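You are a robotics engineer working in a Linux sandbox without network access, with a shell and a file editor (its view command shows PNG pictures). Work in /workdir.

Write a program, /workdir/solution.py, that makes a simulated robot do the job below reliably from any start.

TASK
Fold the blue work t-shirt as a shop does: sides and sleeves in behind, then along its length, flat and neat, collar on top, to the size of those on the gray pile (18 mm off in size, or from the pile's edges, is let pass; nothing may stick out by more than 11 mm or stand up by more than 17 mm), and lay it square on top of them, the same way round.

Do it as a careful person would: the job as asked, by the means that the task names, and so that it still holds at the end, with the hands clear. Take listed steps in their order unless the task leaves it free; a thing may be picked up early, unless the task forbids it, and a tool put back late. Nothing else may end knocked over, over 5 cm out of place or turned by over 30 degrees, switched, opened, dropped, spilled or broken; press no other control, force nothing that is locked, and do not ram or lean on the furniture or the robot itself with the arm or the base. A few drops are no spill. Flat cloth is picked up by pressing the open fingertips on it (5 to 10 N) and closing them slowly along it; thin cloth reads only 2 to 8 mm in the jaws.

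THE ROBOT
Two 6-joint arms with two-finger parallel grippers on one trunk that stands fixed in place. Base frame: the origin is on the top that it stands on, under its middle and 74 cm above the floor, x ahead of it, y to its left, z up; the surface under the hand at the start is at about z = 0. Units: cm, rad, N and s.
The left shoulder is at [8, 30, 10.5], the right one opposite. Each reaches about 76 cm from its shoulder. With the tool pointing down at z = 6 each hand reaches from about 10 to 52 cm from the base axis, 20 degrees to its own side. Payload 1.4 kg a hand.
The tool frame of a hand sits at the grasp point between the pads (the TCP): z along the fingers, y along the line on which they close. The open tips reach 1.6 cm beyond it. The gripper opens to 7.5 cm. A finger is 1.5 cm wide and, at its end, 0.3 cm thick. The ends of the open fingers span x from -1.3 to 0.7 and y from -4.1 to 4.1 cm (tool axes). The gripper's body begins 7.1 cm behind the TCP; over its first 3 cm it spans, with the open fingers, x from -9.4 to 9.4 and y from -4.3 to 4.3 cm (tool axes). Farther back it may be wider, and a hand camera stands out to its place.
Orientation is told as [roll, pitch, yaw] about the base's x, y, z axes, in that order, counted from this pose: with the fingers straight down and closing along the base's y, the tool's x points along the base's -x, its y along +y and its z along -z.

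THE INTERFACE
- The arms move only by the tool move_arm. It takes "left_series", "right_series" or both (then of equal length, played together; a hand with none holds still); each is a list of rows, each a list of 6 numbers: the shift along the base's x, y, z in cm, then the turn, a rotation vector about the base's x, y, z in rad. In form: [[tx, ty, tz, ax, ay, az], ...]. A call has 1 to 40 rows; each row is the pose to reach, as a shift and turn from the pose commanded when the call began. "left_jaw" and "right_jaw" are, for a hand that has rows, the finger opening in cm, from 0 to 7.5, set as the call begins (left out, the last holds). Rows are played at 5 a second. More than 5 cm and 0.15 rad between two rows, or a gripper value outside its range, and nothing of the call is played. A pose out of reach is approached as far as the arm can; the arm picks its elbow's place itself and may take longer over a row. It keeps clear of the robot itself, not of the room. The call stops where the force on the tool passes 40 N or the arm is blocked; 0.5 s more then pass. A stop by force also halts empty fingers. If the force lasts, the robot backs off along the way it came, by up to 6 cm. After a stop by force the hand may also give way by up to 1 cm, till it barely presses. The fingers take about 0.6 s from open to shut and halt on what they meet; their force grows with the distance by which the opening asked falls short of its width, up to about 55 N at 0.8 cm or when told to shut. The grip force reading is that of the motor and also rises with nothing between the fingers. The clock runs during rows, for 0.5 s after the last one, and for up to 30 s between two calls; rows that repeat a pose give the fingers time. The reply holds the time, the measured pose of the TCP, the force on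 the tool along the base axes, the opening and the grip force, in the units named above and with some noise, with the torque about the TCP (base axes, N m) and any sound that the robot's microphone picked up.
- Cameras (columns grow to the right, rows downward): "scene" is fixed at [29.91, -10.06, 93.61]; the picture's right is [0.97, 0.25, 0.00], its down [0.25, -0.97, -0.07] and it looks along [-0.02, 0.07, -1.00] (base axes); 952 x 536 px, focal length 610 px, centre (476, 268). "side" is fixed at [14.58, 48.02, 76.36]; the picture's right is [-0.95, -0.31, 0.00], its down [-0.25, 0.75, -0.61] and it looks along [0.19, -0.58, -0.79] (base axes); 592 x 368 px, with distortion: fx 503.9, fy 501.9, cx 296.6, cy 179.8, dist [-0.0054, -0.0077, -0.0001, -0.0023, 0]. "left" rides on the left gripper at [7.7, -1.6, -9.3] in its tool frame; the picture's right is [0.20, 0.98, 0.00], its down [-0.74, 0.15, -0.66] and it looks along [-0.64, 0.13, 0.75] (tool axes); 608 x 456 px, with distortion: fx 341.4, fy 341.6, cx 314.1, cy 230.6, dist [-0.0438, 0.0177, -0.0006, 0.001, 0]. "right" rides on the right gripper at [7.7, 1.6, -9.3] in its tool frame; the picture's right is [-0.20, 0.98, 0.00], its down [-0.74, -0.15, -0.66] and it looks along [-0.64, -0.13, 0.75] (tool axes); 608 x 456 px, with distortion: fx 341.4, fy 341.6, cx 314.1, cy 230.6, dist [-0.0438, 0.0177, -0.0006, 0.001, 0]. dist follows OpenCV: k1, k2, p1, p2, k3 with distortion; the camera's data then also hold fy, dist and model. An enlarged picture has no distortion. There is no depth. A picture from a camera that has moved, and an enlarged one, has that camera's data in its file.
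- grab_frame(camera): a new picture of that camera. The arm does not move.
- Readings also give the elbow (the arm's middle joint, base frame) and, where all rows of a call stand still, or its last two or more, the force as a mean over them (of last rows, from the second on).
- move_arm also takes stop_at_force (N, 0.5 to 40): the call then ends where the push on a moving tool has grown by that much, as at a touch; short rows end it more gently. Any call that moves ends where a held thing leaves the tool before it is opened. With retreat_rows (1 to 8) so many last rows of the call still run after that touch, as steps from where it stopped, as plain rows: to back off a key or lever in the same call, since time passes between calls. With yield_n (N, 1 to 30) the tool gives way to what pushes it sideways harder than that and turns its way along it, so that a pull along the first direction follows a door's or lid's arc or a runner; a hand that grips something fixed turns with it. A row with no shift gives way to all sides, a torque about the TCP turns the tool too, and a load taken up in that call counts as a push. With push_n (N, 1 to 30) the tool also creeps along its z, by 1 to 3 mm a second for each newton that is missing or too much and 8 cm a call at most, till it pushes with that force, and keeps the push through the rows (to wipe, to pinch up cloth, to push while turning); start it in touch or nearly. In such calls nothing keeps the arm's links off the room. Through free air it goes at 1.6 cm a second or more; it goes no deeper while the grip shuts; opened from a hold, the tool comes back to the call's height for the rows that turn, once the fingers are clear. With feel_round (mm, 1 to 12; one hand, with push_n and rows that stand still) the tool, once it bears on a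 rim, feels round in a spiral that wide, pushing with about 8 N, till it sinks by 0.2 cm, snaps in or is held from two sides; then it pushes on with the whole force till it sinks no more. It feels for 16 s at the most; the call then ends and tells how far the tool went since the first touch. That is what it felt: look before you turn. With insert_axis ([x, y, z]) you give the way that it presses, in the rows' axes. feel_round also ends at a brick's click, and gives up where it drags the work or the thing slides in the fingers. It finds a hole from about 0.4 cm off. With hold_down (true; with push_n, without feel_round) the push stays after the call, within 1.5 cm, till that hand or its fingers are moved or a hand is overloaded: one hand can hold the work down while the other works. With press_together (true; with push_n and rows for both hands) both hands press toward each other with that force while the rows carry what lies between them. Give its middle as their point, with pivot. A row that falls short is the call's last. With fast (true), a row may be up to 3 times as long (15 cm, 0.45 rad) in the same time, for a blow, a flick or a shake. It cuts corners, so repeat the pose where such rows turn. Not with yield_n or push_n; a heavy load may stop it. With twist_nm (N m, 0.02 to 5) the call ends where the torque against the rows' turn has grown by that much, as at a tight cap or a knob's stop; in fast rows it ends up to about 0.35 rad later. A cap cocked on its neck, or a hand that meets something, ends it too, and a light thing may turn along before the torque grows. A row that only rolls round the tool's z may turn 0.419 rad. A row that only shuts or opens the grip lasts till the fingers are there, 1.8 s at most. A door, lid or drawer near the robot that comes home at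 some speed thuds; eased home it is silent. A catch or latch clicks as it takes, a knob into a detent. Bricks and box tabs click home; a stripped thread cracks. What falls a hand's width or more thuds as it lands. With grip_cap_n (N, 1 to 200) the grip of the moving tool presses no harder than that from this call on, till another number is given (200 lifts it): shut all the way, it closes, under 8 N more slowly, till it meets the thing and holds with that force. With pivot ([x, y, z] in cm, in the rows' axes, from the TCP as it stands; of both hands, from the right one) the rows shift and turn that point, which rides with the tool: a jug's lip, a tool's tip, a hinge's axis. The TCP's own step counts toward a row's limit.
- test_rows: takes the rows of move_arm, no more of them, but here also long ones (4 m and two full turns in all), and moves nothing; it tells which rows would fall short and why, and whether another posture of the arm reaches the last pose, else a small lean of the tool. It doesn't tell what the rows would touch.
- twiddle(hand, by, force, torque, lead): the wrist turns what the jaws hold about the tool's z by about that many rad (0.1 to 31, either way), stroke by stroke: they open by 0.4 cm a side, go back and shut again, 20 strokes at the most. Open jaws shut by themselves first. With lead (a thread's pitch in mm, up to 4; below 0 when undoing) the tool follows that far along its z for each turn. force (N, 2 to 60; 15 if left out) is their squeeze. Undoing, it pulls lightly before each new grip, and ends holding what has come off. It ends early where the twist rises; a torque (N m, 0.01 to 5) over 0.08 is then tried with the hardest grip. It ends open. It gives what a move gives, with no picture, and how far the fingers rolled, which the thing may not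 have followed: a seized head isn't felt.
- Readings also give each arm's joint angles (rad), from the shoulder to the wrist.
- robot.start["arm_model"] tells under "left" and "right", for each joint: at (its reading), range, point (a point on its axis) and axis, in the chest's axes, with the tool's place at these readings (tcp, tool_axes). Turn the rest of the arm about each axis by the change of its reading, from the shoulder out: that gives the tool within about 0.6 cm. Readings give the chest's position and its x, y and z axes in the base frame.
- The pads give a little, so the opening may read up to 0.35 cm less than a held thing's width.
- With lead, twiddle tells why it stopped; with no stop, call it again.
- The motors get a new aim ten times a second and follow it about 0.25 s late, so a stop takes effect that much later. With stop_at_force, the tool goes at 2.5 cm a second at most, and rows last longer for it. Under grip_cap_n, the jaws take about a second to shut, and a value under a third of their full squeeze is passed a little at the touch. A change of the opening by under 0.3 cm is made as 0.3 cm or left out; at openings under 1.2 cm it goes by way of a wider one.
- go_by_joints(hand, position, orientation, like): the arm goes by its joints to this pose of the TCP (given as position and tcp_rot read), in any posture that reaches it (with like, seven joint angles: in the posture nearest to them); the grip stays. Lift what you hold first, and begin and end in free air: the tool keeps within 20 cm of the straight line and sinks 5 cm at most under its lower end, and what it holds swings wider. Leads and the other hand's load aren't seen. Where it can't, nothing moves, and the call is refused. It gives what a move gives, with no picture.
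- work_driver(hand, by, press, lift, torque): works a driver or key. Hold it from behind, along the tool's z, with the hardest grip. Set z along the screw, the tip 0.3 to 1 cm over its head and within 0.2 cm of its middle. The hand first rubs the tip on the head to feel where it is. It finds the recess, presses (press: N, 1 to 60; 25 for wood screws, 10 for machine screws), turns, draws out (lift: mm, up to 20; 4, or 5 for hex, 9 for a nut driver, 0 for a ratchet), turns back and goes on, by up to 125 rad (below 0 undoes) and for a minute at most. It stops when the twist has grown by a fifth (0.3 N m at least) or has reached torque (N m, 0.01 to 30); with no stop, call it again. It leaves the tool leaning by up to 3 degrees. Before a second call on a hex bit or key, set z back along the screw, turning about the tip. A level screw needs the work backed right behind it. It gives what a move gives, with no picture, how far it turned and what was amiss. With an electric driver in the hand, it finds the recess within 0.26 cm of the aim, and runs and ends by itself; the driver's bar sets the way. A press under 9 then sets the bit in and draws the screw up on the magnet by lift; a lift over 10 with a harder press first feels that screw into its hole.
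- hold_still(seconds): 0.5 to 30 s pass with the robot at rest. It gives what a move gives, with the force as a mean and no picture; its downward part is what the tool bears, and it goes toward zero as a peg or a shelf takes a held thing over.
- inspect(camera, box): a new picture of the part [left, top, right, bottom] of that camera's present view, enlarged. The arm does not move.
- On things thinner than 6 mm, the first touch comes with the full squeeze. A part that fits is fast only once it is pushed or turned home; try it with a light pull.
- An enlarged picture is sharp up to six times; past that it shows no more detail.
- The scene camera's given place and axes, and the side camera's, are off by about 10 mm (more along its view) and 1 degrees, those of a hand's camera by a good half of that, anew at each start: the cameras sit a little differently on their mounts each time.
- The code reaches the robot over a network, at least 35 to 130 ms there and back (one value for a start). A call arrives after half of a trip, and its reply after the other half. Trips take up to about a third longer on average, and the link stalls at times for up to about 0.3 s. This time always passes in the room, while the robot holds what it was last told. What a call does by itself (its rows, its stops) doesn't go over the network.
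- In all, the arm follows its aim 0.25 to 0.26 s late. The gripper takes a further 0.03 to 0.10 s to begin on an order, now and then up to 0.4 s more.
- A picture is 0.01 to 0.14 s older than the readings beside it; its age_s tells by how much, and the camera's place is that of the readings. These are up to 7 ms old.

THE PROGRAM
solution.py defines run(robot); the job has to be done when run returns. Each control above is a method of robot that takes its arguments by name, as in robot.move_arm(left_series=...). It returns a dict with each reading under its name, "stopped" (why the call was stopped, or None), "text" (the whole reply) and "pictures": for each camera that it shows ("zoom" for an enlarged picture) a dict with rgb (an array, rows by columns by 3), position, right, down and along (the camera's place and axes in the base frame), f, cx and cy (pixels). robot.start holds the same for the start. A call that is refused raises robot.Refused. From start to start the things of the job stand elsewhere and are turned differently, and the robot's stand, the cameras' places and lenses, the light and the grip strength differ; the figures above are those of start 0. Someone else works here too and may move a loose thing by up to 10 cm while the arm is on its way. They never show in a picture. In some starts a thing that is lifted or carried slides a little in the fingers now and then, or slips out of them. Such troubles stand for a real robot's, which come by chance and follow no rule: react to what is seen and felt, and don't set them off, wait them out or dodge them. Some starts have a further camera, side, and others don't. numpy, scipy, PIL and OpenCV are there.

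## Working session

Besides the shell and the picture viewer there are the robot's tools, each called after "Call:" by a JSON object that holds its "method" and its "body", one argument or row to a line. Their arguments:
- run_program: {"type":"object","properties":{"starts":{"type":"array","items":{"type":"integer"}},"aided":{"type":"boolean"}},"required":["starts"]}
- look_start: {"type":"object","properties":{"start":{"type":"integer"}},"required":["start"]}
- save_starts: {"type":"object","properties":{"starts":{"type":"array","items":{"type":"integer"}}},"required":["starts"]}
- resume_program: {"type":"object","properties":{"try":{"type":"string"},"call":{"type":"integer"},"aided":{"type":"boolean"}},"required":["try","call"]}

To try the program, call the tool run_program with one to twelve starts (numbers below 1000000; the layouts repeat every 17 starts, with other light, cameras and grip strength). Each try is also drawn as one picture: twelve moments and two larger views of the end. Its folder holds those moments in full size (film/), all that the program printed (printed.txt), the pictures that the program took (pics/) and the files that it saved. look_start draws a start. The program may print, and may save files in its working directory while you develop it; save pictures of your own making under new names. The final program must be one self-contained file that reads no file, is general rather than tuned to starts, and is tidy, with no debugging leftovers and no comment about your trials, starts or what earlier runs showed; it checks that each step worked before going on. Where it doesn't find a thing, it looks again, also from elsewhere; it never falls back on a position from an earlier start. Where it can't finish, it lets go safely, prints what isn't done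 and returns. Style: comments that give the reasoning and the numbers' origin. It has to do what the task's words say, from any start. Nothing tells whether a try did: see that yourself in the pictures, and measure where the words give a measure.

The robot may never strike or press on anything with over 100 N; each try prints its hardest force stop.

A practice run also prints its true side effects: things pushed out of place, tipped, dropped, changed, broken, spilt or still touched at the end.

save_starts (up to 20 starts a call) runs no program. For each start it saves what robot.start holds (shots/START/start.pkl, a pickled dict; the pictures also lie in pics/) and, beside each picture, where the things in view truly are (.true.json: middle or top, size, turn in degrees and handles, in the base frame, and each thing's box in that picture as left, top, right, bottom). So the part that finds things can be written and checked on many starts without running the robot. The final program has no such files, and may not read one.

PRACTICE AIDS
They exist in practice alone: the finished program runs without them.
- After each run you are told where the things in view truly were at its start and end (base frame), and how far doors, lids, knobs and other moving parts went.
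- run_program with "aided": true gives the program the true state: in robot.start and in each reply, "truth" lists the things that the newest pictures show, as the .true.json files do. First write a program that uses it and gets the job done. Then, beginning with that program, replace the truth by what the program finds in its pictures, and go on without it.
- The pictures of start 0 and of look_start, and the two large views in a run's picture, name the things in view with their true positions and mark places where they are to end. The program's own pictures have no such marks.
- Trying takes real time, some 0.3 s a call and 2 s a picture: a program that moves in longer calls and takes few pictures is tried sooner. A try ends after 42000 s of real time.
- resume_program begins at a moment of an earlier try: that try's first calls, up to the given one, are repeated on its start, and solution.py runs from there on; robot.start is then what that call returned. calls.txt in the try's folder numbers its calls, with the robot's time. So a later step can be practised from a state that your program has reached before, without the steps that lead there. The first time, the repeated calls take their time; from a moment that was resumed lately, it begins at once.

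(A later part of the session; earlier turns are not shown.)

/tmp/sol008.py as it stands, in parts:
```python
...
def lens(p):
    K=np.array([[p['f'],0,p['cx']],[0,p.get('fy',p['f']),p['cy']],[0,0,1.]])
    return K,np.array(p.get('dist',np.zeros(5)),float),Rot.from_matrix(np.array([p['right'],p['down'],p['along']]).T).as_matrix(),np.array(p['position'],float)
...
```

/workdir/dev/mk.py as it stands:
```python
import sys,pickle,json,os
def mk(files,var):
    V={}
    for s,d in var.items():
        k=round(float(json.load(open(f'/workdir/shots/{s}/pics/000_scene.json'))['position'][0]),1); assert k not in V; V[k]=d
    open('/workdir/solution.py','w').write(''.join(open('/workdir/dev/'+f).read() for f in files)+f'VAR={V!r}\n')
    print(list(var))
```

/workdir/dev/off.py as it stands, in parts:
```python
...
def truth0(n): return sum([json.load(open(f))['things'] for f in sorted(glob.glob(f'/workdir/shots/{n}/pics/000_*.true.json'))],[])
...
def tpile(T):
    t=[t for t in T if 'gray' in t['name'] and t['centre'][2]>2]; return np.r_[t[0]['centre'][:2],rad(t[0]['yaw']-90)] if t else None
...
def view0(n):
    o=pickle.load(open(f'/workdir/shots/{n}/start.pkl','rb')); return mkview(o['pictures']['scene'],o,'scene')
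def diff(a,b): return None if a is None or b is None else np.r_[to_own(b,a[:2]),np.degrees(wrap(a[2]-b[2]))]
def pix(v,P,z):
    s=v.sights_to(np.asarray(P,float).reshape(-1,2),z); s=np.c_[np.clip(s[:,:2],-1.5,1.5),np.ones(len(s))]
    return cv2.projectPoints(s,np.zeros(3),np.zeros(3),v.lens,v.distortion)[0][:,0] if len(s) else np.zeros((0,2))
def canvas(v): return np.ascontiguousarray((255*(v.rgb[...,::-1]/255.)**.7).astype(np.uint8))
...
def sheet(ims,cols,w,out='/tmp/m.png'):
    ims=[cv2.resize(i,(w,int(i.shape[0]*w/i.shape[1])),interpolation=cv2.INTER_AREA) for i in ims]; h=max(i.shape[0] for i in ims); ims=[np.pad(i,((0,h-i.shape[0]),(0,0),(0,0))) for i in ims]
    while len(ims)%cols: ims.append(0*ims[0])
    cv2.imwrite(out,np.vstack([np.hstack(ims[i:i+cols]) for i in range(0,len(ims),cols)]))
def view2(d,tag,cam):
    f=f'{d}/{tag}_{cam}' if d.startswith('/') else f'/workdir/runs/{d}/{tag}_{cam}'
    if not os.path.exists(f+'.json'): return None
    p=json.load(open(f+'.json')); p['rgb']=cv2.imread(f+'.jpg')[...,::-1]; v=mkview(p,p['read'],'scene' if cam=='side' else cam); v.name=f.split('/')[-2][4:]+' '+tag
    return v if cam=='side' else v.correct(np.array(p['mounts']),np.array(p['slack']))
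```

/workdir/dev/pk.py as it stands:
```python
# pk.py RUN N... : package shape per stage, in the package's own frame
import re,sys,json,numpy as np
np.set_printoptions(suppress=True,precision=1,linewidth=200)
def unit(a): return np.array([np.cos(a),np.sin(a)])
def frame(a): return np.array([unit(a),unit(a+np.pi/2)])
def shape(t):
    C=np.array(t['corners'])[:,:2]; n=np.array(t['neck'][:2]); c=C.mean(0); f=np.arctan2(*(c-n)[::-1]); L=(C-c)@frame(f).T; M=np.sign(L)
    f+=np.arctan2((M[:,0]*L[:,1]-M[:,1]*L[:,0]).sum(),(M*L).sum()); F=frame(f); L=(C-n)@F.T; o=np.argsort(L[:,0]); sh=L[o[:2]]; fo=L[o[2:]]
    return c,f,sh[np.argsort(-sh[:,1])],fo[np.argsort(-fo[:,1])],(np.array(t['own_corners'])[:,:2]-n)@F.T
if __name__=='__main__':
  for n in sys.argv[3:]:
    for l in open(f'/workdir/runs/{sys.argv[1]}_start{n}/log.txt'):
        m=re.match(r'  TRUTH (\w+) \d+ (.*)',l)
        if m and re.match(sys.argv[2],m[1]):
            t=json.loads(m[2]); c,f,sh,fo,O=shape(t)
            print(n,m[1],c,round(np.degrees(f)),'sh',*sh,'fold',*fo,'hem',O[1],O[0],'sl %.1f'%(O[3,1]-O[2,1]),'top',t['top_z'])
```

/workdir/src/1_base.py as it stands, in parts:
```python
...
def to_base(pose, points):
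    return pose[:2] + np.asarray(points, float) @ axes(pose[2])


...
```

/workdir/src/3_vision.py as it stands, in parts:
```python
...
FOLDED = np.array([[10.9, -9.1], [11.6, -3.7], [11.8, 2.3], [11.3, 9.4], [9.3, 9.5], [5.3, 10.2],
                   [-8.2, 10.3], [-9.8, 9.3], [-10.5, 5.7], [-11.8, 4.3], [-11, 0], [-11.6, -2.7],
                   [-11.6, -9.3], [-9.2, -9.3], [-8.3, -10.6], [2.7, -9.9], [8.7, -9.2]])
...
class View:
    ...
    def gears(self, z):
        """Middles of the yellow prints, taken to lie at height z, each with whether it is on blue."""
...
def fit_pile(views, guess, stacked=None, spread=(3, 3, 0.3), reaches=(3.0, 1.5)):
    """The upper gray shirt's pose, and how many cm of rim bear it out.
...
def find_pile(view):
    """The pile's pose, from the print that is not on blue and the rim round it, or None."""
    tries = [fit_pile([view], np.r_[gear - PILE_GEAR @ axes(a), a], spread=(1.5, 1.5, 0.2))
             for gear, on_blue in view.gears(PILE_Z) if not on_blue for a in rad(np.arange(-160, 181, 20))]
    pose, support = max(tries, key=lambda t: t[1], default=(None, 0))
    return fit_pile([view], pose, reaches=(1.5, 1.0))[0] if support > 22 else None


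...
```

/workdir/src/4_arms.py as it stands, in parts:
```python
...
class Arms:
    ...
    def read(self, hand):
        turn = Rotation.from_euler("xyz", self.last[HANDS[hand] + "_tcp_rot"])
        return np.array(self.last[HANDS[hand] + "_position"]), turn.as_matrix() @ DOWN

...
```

View /tmp/m.png

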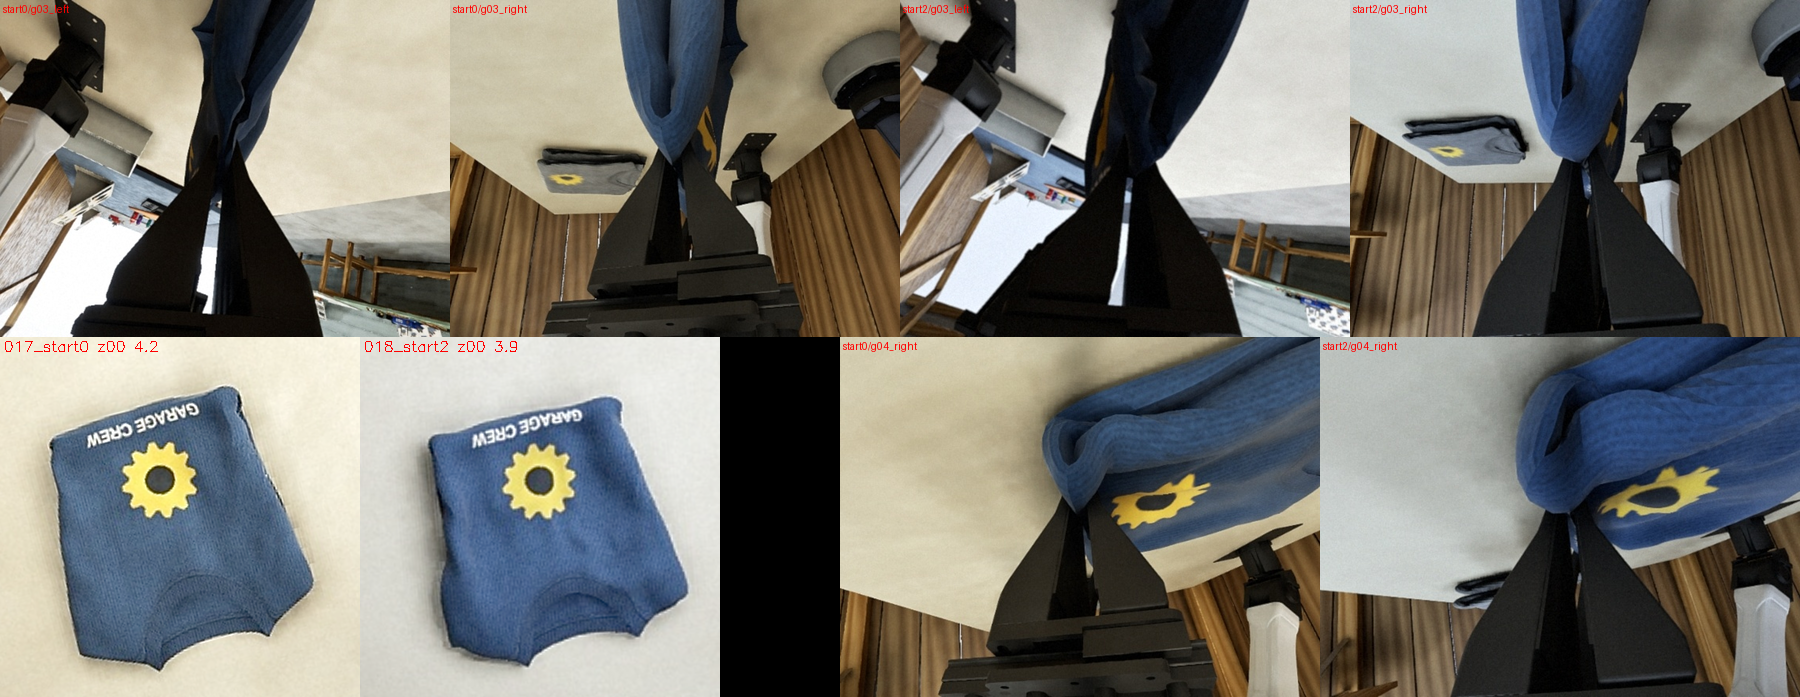

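```bash
cd /workdir; for r in 011 012; do for n in 0 1 2 3 4 5 7 8 9 10 12 14; do f=runs/${r}_start$n/log.txt; echo "$(head -1 $f | grep -oE "half': \([^)]*\)") $(python3 dev/pk.py $r b03 $n | cut -c1-150) $(grep -A2 -E '^\[[0-9]+\] [ab] go<set_jaws<pinch' $f | grep -oE 'w [0-9.]+' | tr -d 'w\n') $(grep -E '^side' $f | awk '{printf " %.1f",$NF}')"; done; done; python3 - <<'E'
exec(open('/workdir/dev/off.py').read())
for n in range(20):
    T=truth0(n); p=tpile(T); v=view0(n); q=pix(v,to_base(p,FOLDED),5); H,W=v.rgb.shape[:2]
    print(n,p[:2],round(np.degrees(p[2])),'cam',v.place.round(),'f',round(v.lens[0,0]),W,H,'in',((q>0)&(q<[W,H])).all(1).mean().round(2))
E
```

```text
half': (10.0, 9.2, 9.9) 0 b03 [30.5 -6.2] 98 sh [ 1.3 10.9] [ 1.1 -9.1] fold [47. 11.] [47.5 -9.5] hem [47.2  3.7] [48.  -3.3] sl 8.5 top 2.1  0.35 0.35 0.32 0.39  10.4 10.2
half': (10.0, 9.2, 9.9) 1 b03 [30.  -6.5] 99 sh [ 0.9 10. ] [ 0.8 -9.9] fold [47.  10.5] [ 47.1 -10.5] hem [47.3  5. ] [47.4 -3.5] sl 9.4 top 2.4  0.31 0.34 0.29 0.34  10.3 10.8
half': (10.0, 9.2, 9.9) 2 b03 [31.1 -5.2] 96 sh [ 1.4 10.5] [ 0.9 -8.8] fold [46.7 11. ] [47.5 -9.5] hem [46.8  4.3] [47.8 -2.8] sl 4.4 top 2.5  0.31 0.35 0.35 0.31  10.0 10.6
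half': (10.0, 9.2, 9.9) 3 b03 [ 29.5 -13.2] 99 sh [1.1 9. ] [ 0.4 -9.3] fold [47.1 11.2] [ 46.9 -10.6] hem [47.2  6.5] [47.5 -4. ] sl 5.7 top 2.7  0.29 0.34 0.31 0.31  9.8 11.4
half': (10.0, 9.2, 9.9) 4 b03 [30.3 -5.6] 97 sh [1.7 9.8] [  1.  -10.2] fold [46.3  9.8] [ 47.1 -10.2] hem [46.9  3.8] [47.4 -3.5] sl 6.9 top 2.7  0.31 0.34 0.34 0.32  10.3 10.2
half': (10.0, 9.2, 9.9) 5 b03 [30.2 -6.2] 98 sh [1.  9.8] [ 0.7 -9.8] fold [46.6 10.5] [ 46.9 -10.5] hem [47.1  4.4] [47.3 -3.4] sl 9.9 top 2.3  0.3 0.36 0.3 0.3  10.1 10.4
half': (10.0, 9.2, 9.9) 7 b03 [30.5 -5.8] 96 sh [ 1.1 10.1] [ 1.3 -9.7] fold [46.7 10.3] [ 47.5 -10.9] hem [46.6  5.2] [48.  -5.6] sl 11.1 top 2.7  0.36 0.34 0.31 0.36  10.1 11.1
half': (10.0, 9.2, 9.9) 8 b03 [30.1 -4.8] 98 sh [ 0.2 10.1] [ 1.3 -8.9] fold [45.8 10. ] [ 46.4 -10.6] hem [46.2  2.9] [47.6 -5.1] sl 9.0 top 2.9  0.32 0.34 0.32 0.32  10.6 10.5
half': (10.0, 9.2, 9.9) 9 b03 [29.8 -5.3] 99 sh [ 0.4 11.2] [ 1.  -8.8] fold [46.  10.9] [46.8 -9.9] hem [46.1  4.1] [47.4 -4.3] sl 9.8 top 2.5  0.36 0.36 0.32 0.32  10.9 11.1
half': (10.0, 9.2, 9.9) 10 b03 [30.9 -5.3] 98 sh [ 0.3 10.9] [ 0.9 -8.2] fold [46.1 10.8] [46.6 -9.4] hem [44.9  5.5] [47.3 -3.9] sl 6.3 top 2.7  0.32 0.35 0.35 0.32  10.5 10.1
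half': (10.0, 9.2, 9.9) 12 b03 [30.7 -4.7] 97 sh [1.  9.5] [  0.8 -10.1] fold [46.7  9.9] [ 47.2 -10.8] hem [47.   2.8] [47.5 -4.3] sl 7.8 top 2.7  0.31 0.31 0.31 0.31  10.2 10.4
half': (10.0, 9.2, 9.9) 14 b03 [30.1 -5.8] 98 sh [ 0.8 10.3] [ 0.  -8.2] fold [46.4 10.9] [47.3 -9. ] hem [46.7  5. ] [47.8 -2.3] sl 4.9 top 2.7  0.28 0.31 0.31 0.28  10.0 10.1
half': (9.6, 10.2, 10.7) 0 b03 [36.5 -5.9] 102 sh [ 1.2 11.2] [ 1.2 -9.8] fold [46.9 10.8] [47.4 -9.9] hem [46.9  3.7] [47.4 -3.4] sl 6.6 top 2.4  0.3 0.35 0.32 0.3  10.1 10.5
half': (9.6, 10.2, 10.7) 1 b03 [35.5 -4.2] 104 sh [ 0.9 10.7] [  1.  -10.3] fold [46.2  9.9] [ 47.1 -10.4] hem [46.7  3.6] [47.  -3.9] sl 7.2 top 2.9  0.31 0.36 0.34 0.31  10.5 10.6
half': (9.6, 10.2, 10.7) 2 b03 [37.5 -8.5] 97 sh [ 1.2 10.8] [ 0.9 -9.9] fold [46.5 10.6] [ 47.1 -10. ] hem [46.7  3.3] [47.3 -3.7] sl 4.1 top 2.6  0.31 0.35 0.31 0.31  10.0 10.6
half': (9.6, 10.2, 10.7) 3 b03 [ 34.5 -29.2] 99 sh [ 1.2 10.2] [ 0.9 -9.8] fold [47.1 10.7] [47.  -9.9] hem [47.3  5. ] [47.5 -2.3] sl 5.0 top 2.6  0.29 0.34 0.34 0.31  10.0 10.5
half': (9.6, 10.2, 10.7) 4 b03 [36.7 -9.4] 101 sh [ 1.2 10.9] [  1.3 -11. ] fold [46.7 10.1] [ 47.1 -10.7] hem [46.9  2.6] [47.1 -4.7] sl 8.8 top 2.3  0.34 0.34 0.28 0.27  10.8 10.8
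half': (9.6, 10.2, 10.7) 5 b03 [36.3 -6.7] 103 sh [ 0.8 10.9] [  0.9 -10. ] fold [46.7 10.4] [ 47.2 -10.1] hem [46.7  3.2] [47.3 -3.7] sl 5.5 top 2.5  0.3 0.36 0.3 0.3  10.3 10.5
half': (9.6, 9.7, 10.2) 7 b03 [ 38.5 -10. ] 98 sh [0.4 8.9] [ 0.6 -9.6] fold [46.   9.7] [ 46.4 -10.9] hem [46.5  2.2] [47.1 -4.1] sl 5.2 top 2.9  0.29 0.36 0.34 0.34  10.2 10.0
half': (9.6, 9.7, 10.2) 8 b03 [37.6 -5.3] 101 sh [0.5 9.2] [  1.3 -10.1] fold [46.7  9.7] [ 46.8 -11.5] hem [46.8  2.2] [47.4 -4.8] sl 8.8 top 2.6  0.29 0.34 0.29 0.34  10.3 10.3
half': (9.6, 9.7, 10.2) 9 b03 [36.  -5.8] 101 sh [ 1.  10.9] [ 0.9 -9.1] fold [46.6 10.5] [47.2 -9.2] hem [46.6  3.6] [47.7 -2.8] sl 7.4 top 2.5  0.36 0.34 0.32 0.32  10.2 10.2
half': (9.6, 9.7, 10.2) 10 b03 [38.5 -9.7] 101 sh [ 1.2 12.2] [ 0.5 -8. ] fold [46.5 11.6] [47.6 -8. ] hem [44.1  9.1] [47.9 -1.7] sl 6.2 top 2.4  0.3 0.35 0.3 0.3  10.0 10.6
half': (9.6, 9.7, 10.2) 12 b03 [38.6 -4.8] 99 sh [ 1.2 10.8] [  1.1 -10. ] fold [46.9 10.7] [ 47.2 -10. ] hem [46.7  3.3] [47.7 -3.5] sl 7.3 top 2.3  0.31 0.34 0.31 0.29  10.2 10.4
half': (9.6, 10.2, 10.7)   
0 [43.9 37.5] -10 cam [ 30. -10.  94.] f 610 952 536 in 0.59
1 [43.7 41.5] 19 cam [ 6. -8. 91.] f 736 952 536 in 1.0
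2 [48.3 37.5] 7 cam [34. 18. 92.] f 552 952 536 in 0.71
3 [42.9 24.5] -14 cam [23. -6. 96.] f 736 952 536 in 1.0
4 [45.8 37.7] -7 cam [  4. -10.  90.] f 736 952 536 in 1.0
5 [41.1 38.7] 12 cam [22. 16. 92.] f 725 952 536 in 0.47
6 [37.7 22.2] -21 cam [15. 14. 94.] f 736 952 536 in 1.0
7 [44.1 41. ] 19 cam [14.  4. 93.] f 736 952 536 in 1.0
8 [44.6 41.4] 28 cam [24. -6. 94.] f 699 952 536 in 1.0
9 [39.1 40.1] -6 cam [ 29. -18.  92.] f 618 952 536 in 0.53
10 [36.2 38.5] -22 cam [31. -9. 94.] f 529 952 536 in 1.0
11 [45.2 38.1] 0 cam [10. -6. 93.] f 736 952 536 in 1.0
12 [41.9 39.7] 15 cam [11. 15. 91.] f 736 952 536 in 1.0
13 [45.8 36.9] -7 cam [14. -2. 93.] f 736 952 536 in 1.0
14 [46.9 41. ] -14 cam [34. -1. 94.] f 706 952 536 in 0.65
15 [47.3 43. ] -5 cam [-5.  2. 88.] f 736 952 536 in 1.0
16 [42.9 43.2] 26 cam [ 7.  1. 92.] f 736 952 536 in 1.0
17 [43.9 37.5] -10 cam [15. -9. 93.] f 736 952 536 in 0.94
18 [43.7 41.5] 19 cam [ 4. 16. 89.] f 736 952 536 in 1.0
19 [48.3 37.5] 7 cam [28. 13. 93.] f 581 952 536 in 0.47
```

Call:
{"method": "save_starts", "body": {
  "starts": [20,21,22,23,24,25,26,27,28,29,30,31,32,33,34,35,36,37,38,39]
}}

```text
shots/20: start.pkl, pics/000_scene.true.json, pics/000_right.true.json, pics/000_left.true.json, pics/000_side.true.json
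shots/21: start.pkl, pics/000_scene.true.json, pics/000_right.true.json, pics/000_left.true.json, pics/000_side.true.json
shots/22: start.pkl, pics/000_scene.true.json, pics/000_right.true.json, pics/000_left.true.json, pics/000_side.true.json
shots/23: start.pkl, pics/000_scene.true.json, pics/000_right.true.json, pics/000_left.true.json, pics/000_side.true.json
shots/24: start.pkl, pics/000_scene.true.json, pics/000_right.true.json, pics/000_left.true.json, pics/000_side.true.json
shots/25: start.pkl, pics/000_scene.true.json, pics/000_right.true.json, pics/000_left.true.json, pics/000_side.true.json
shots/26: start.pkl, pics/000_scene.true.json, pics/000_right.true.json, pics/000_left.true.json, pics/000_side.true.json
shots/27: start.pkl, pics/000_scene.true.json, pics/000_right.true.json, pics/000_left.true.json, pics/000_side.true.json
shots/28: start.pkl, pics/000_scene.true.json, pics/000_right.true.json, pics/000_left.true.json, pics/000_side.true.json
shots/29: start.pkl, pics/000_scene.true.json, pics/000_right.true.json, pics/000_left.true.json, pics/000_side.true.json
shots/30: start.pkl, pics/000_scene.true.json, pics/000_right.true.json, pics/000_left.true.json, pics/000_side.true.json
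shots/31: start.pkl, pics/000_scene.true.json, pics/000_right.true.json, pics/000_left.true.json, pics/000_side.true.json
shots/32: start.pkl, pics/000_scene.true.json, pics/000_right.true.json, pics/000_left.true.json, pics/000_side.true.json
shots/33: start.pkl, pics/000_scene.true.json, pics/000_right.true.json, pics/000_left.true.json, pics/000_side.true.json
shots/34: start.pkl, pics/000_scene.true.json, pics/000_right.true.json, pics/000_left.true.json, pics/000_side.true.json
shots/35: start.pkl, pics/000_scene.true.json, pics/000_right.true.json, pics/000_left.true.json, pics/000_side.true.json
shots/36: start.pkl, pics/000_scene.true.json, pics/000_right.true.json, pics/000_left.true.json, pics/000_side.true.json
shots/37: start.pkl, pics/000_scene.true.json, pics/000_right.true.json, pics/000_left.true.json, pics/000_side.true.json
shots/38: start.pkl, pics/000_scene.true.json, pics/000_right.true.json, pics/000_left.true.json, pics/000_side.true.json
shots/39: start.pkl, pics/000_scene.true.json, pics/000_right.true.json, pics/000_left.true.json, pics/000_side.true.json
```

```bash
cd /workdir; python3 - <<'E'
exec(open('/workdir/dev/off.py').read())
ims=[]
for n in range(40):
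    T=truth0(n); p=tpile(T); v=view0(n); q=pix(v,to_base(p,FOLDED),5); H,W=v.rgb.shape[:2]; fr=((q>0)&(q<[W,H])).all(1).mean()
    if fr<.8:
        f=find_pile(v); print(n,round(fr,2),diff(f,p),len(list(v.gears(4.1))),round(fit_pile([v],p)[1],1))
        g=np.arange(-24,24,1/6); X,Y=np.meshgrid(-g,-g,indexing='ij'); P=to_base(p,np.stack([X,Y],-1)); q=pix(v,P.reshape(-1,2),4).reshape(len(g),len(g),2).astype(np.float32); im=cv2.remap(canvas(v),q[...,0],q[...,1],cv2.INTER_LINEAR); cv2.putText(im,str(n),(3,14),0,.5,(0,0,255),1); ims.append(im)
sheet(ims,6,288)
for t in ('s01','s03','s04','s05'):
    v=view2('012_start14',t,'scene'); print(t,list(v.gears(4.1)),fit_pile([v],tpile(truth0(14))))
E
```

```text
0 0.59 None 1 22.4
2 0.71 None 1 3.5
5 0.47 None 1 0.0
9 0.53 None 1 21.0
14 0.65 None 1 3.5
19 0.47 None 1 0.0
21 0.65 None 1 3.5
28 0.59 None 1 29.4
29 0.59 None 1 3.5
s01 [(array([ 34.88, -15.72]), np.True_), (array([50.51, 38.61]), np.False_)] (array([45.33, 41.27, -0.18]), np.float64(30.799999999999997))
s03 [(array([ 34.84, -15.67]), np.True_), (array([50.51, 38.61]), np.False_)] (array([45.3 , 41.27, -0.18]), np.float64(32.199999999999996))
s04 [(array([ 35.81, -14.45]), np.True_), (array([51.59, 38.89]), np.False_)] (array([46.63, 41.54, -0.19]), np.float64(31.499999999999996))
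s05 [(array([ 35.79, -14.49]), np.True_), (array([51.59, 38.89]), np.False_)] (array([46.67, 41.34, -0.21]), np.float64(30.799999999999997))
```

View /tmp/m.png

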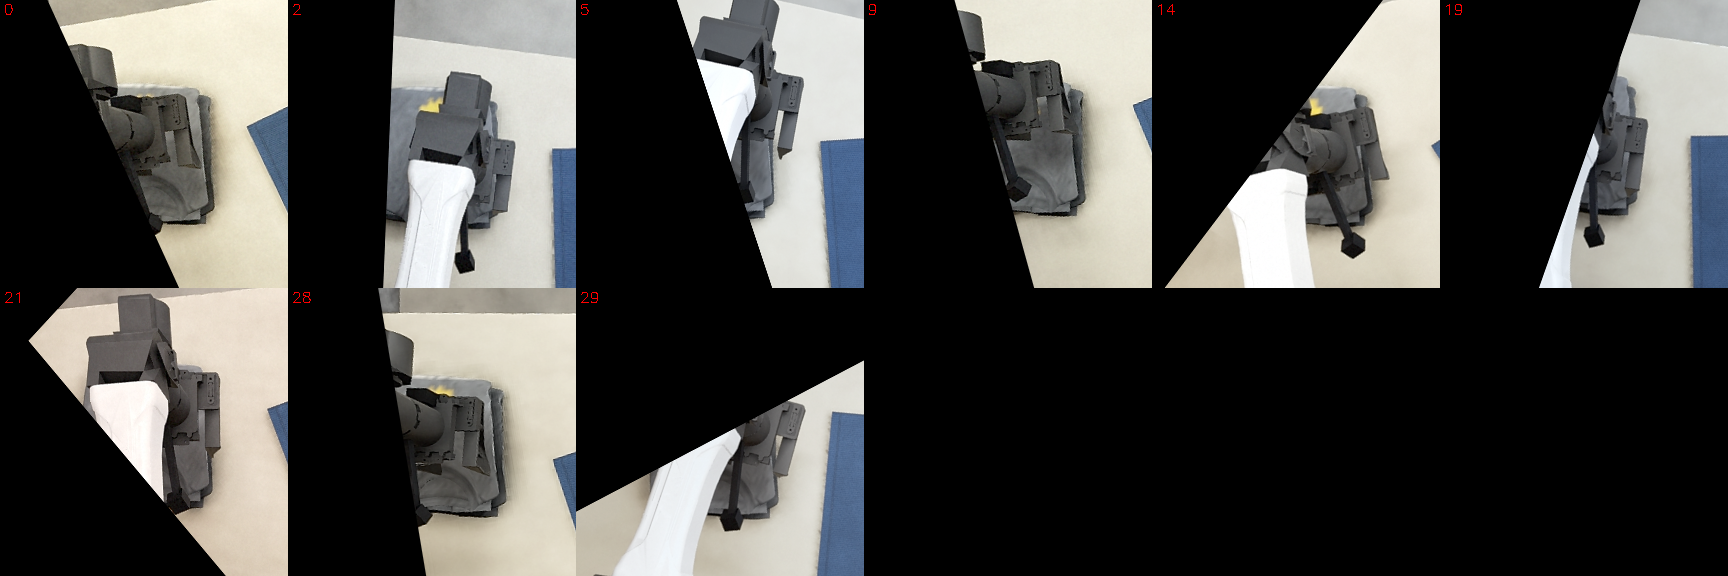

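```bash
cd /workdir; ls; ls src dev; wc -l src/*; cat /tmp/mk.py
```

```text
dev
old
pics
runs
shots
solution.py
src
start0
dev:
base0.py
base1.py
base2.py
base3.py
base4.py
c6.py
c7.py
crop.py
debug.py
e1.py
e2.py
e3.py
e4.py
e5.py
e6.py
e7.py
fake.py
fake2.py
kin.py
mk.py
mk2.py
mk_run.py
mont.py
off.py
p1.py
p2.py
pinchlog.py
pk.py
pnp.py
pnp2.py
reg.py
stops.py
top.py
top2.py
tr.py
tr2.py
vis0.py

src:
1_base.py
2_arm.py
3_vision.py
4_arms.py
5_job.py
   69 src/1_base.py
  161 src/2_arm.py
  321 src/3_vision.py
  156 src/4_arms.py
  369 src/5_job.py
 1076 total
import sys; sys.path.insert(0,'/workdir/dev'); from mk2 import mk
def path(l,h=24,t=-15,t2=-25):
    m=max(l,22); return [[0,.5,0,0,l],[-2,6,0,0,l],[-7,12.5,0,0,l],[-13,18,0,t/2,m],[-17,h,0,t,m],[-14,h-.5,0,t,m],[-8,20,0,t,m],[0,11.5,0,(t+t2)/2,l],[6,5,0,t2,l],[8,3,.2,t2,l],[10,2.2,.3,t2,l]]
D=dict(half=(9.6,10.2,10.7),f=10,neck=12,inset=1.9,open1=6,at=0.3,path=path(14),k=6,v1=2.8,v2=2.6,press=8,thick=.3,pause=1,corner=(1.4,1.8),zd=8.5,force=6,slide=0)
G="fold_length(arms,pile); observe(arms,lambda v:1,'')"
mk(D,{},{
'012_start0':(G,dict(inset=4.3,path=path(26))),
'012_start2':(G,dict(inset=5.5,path=path(33),open1=5.5)),
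})
```

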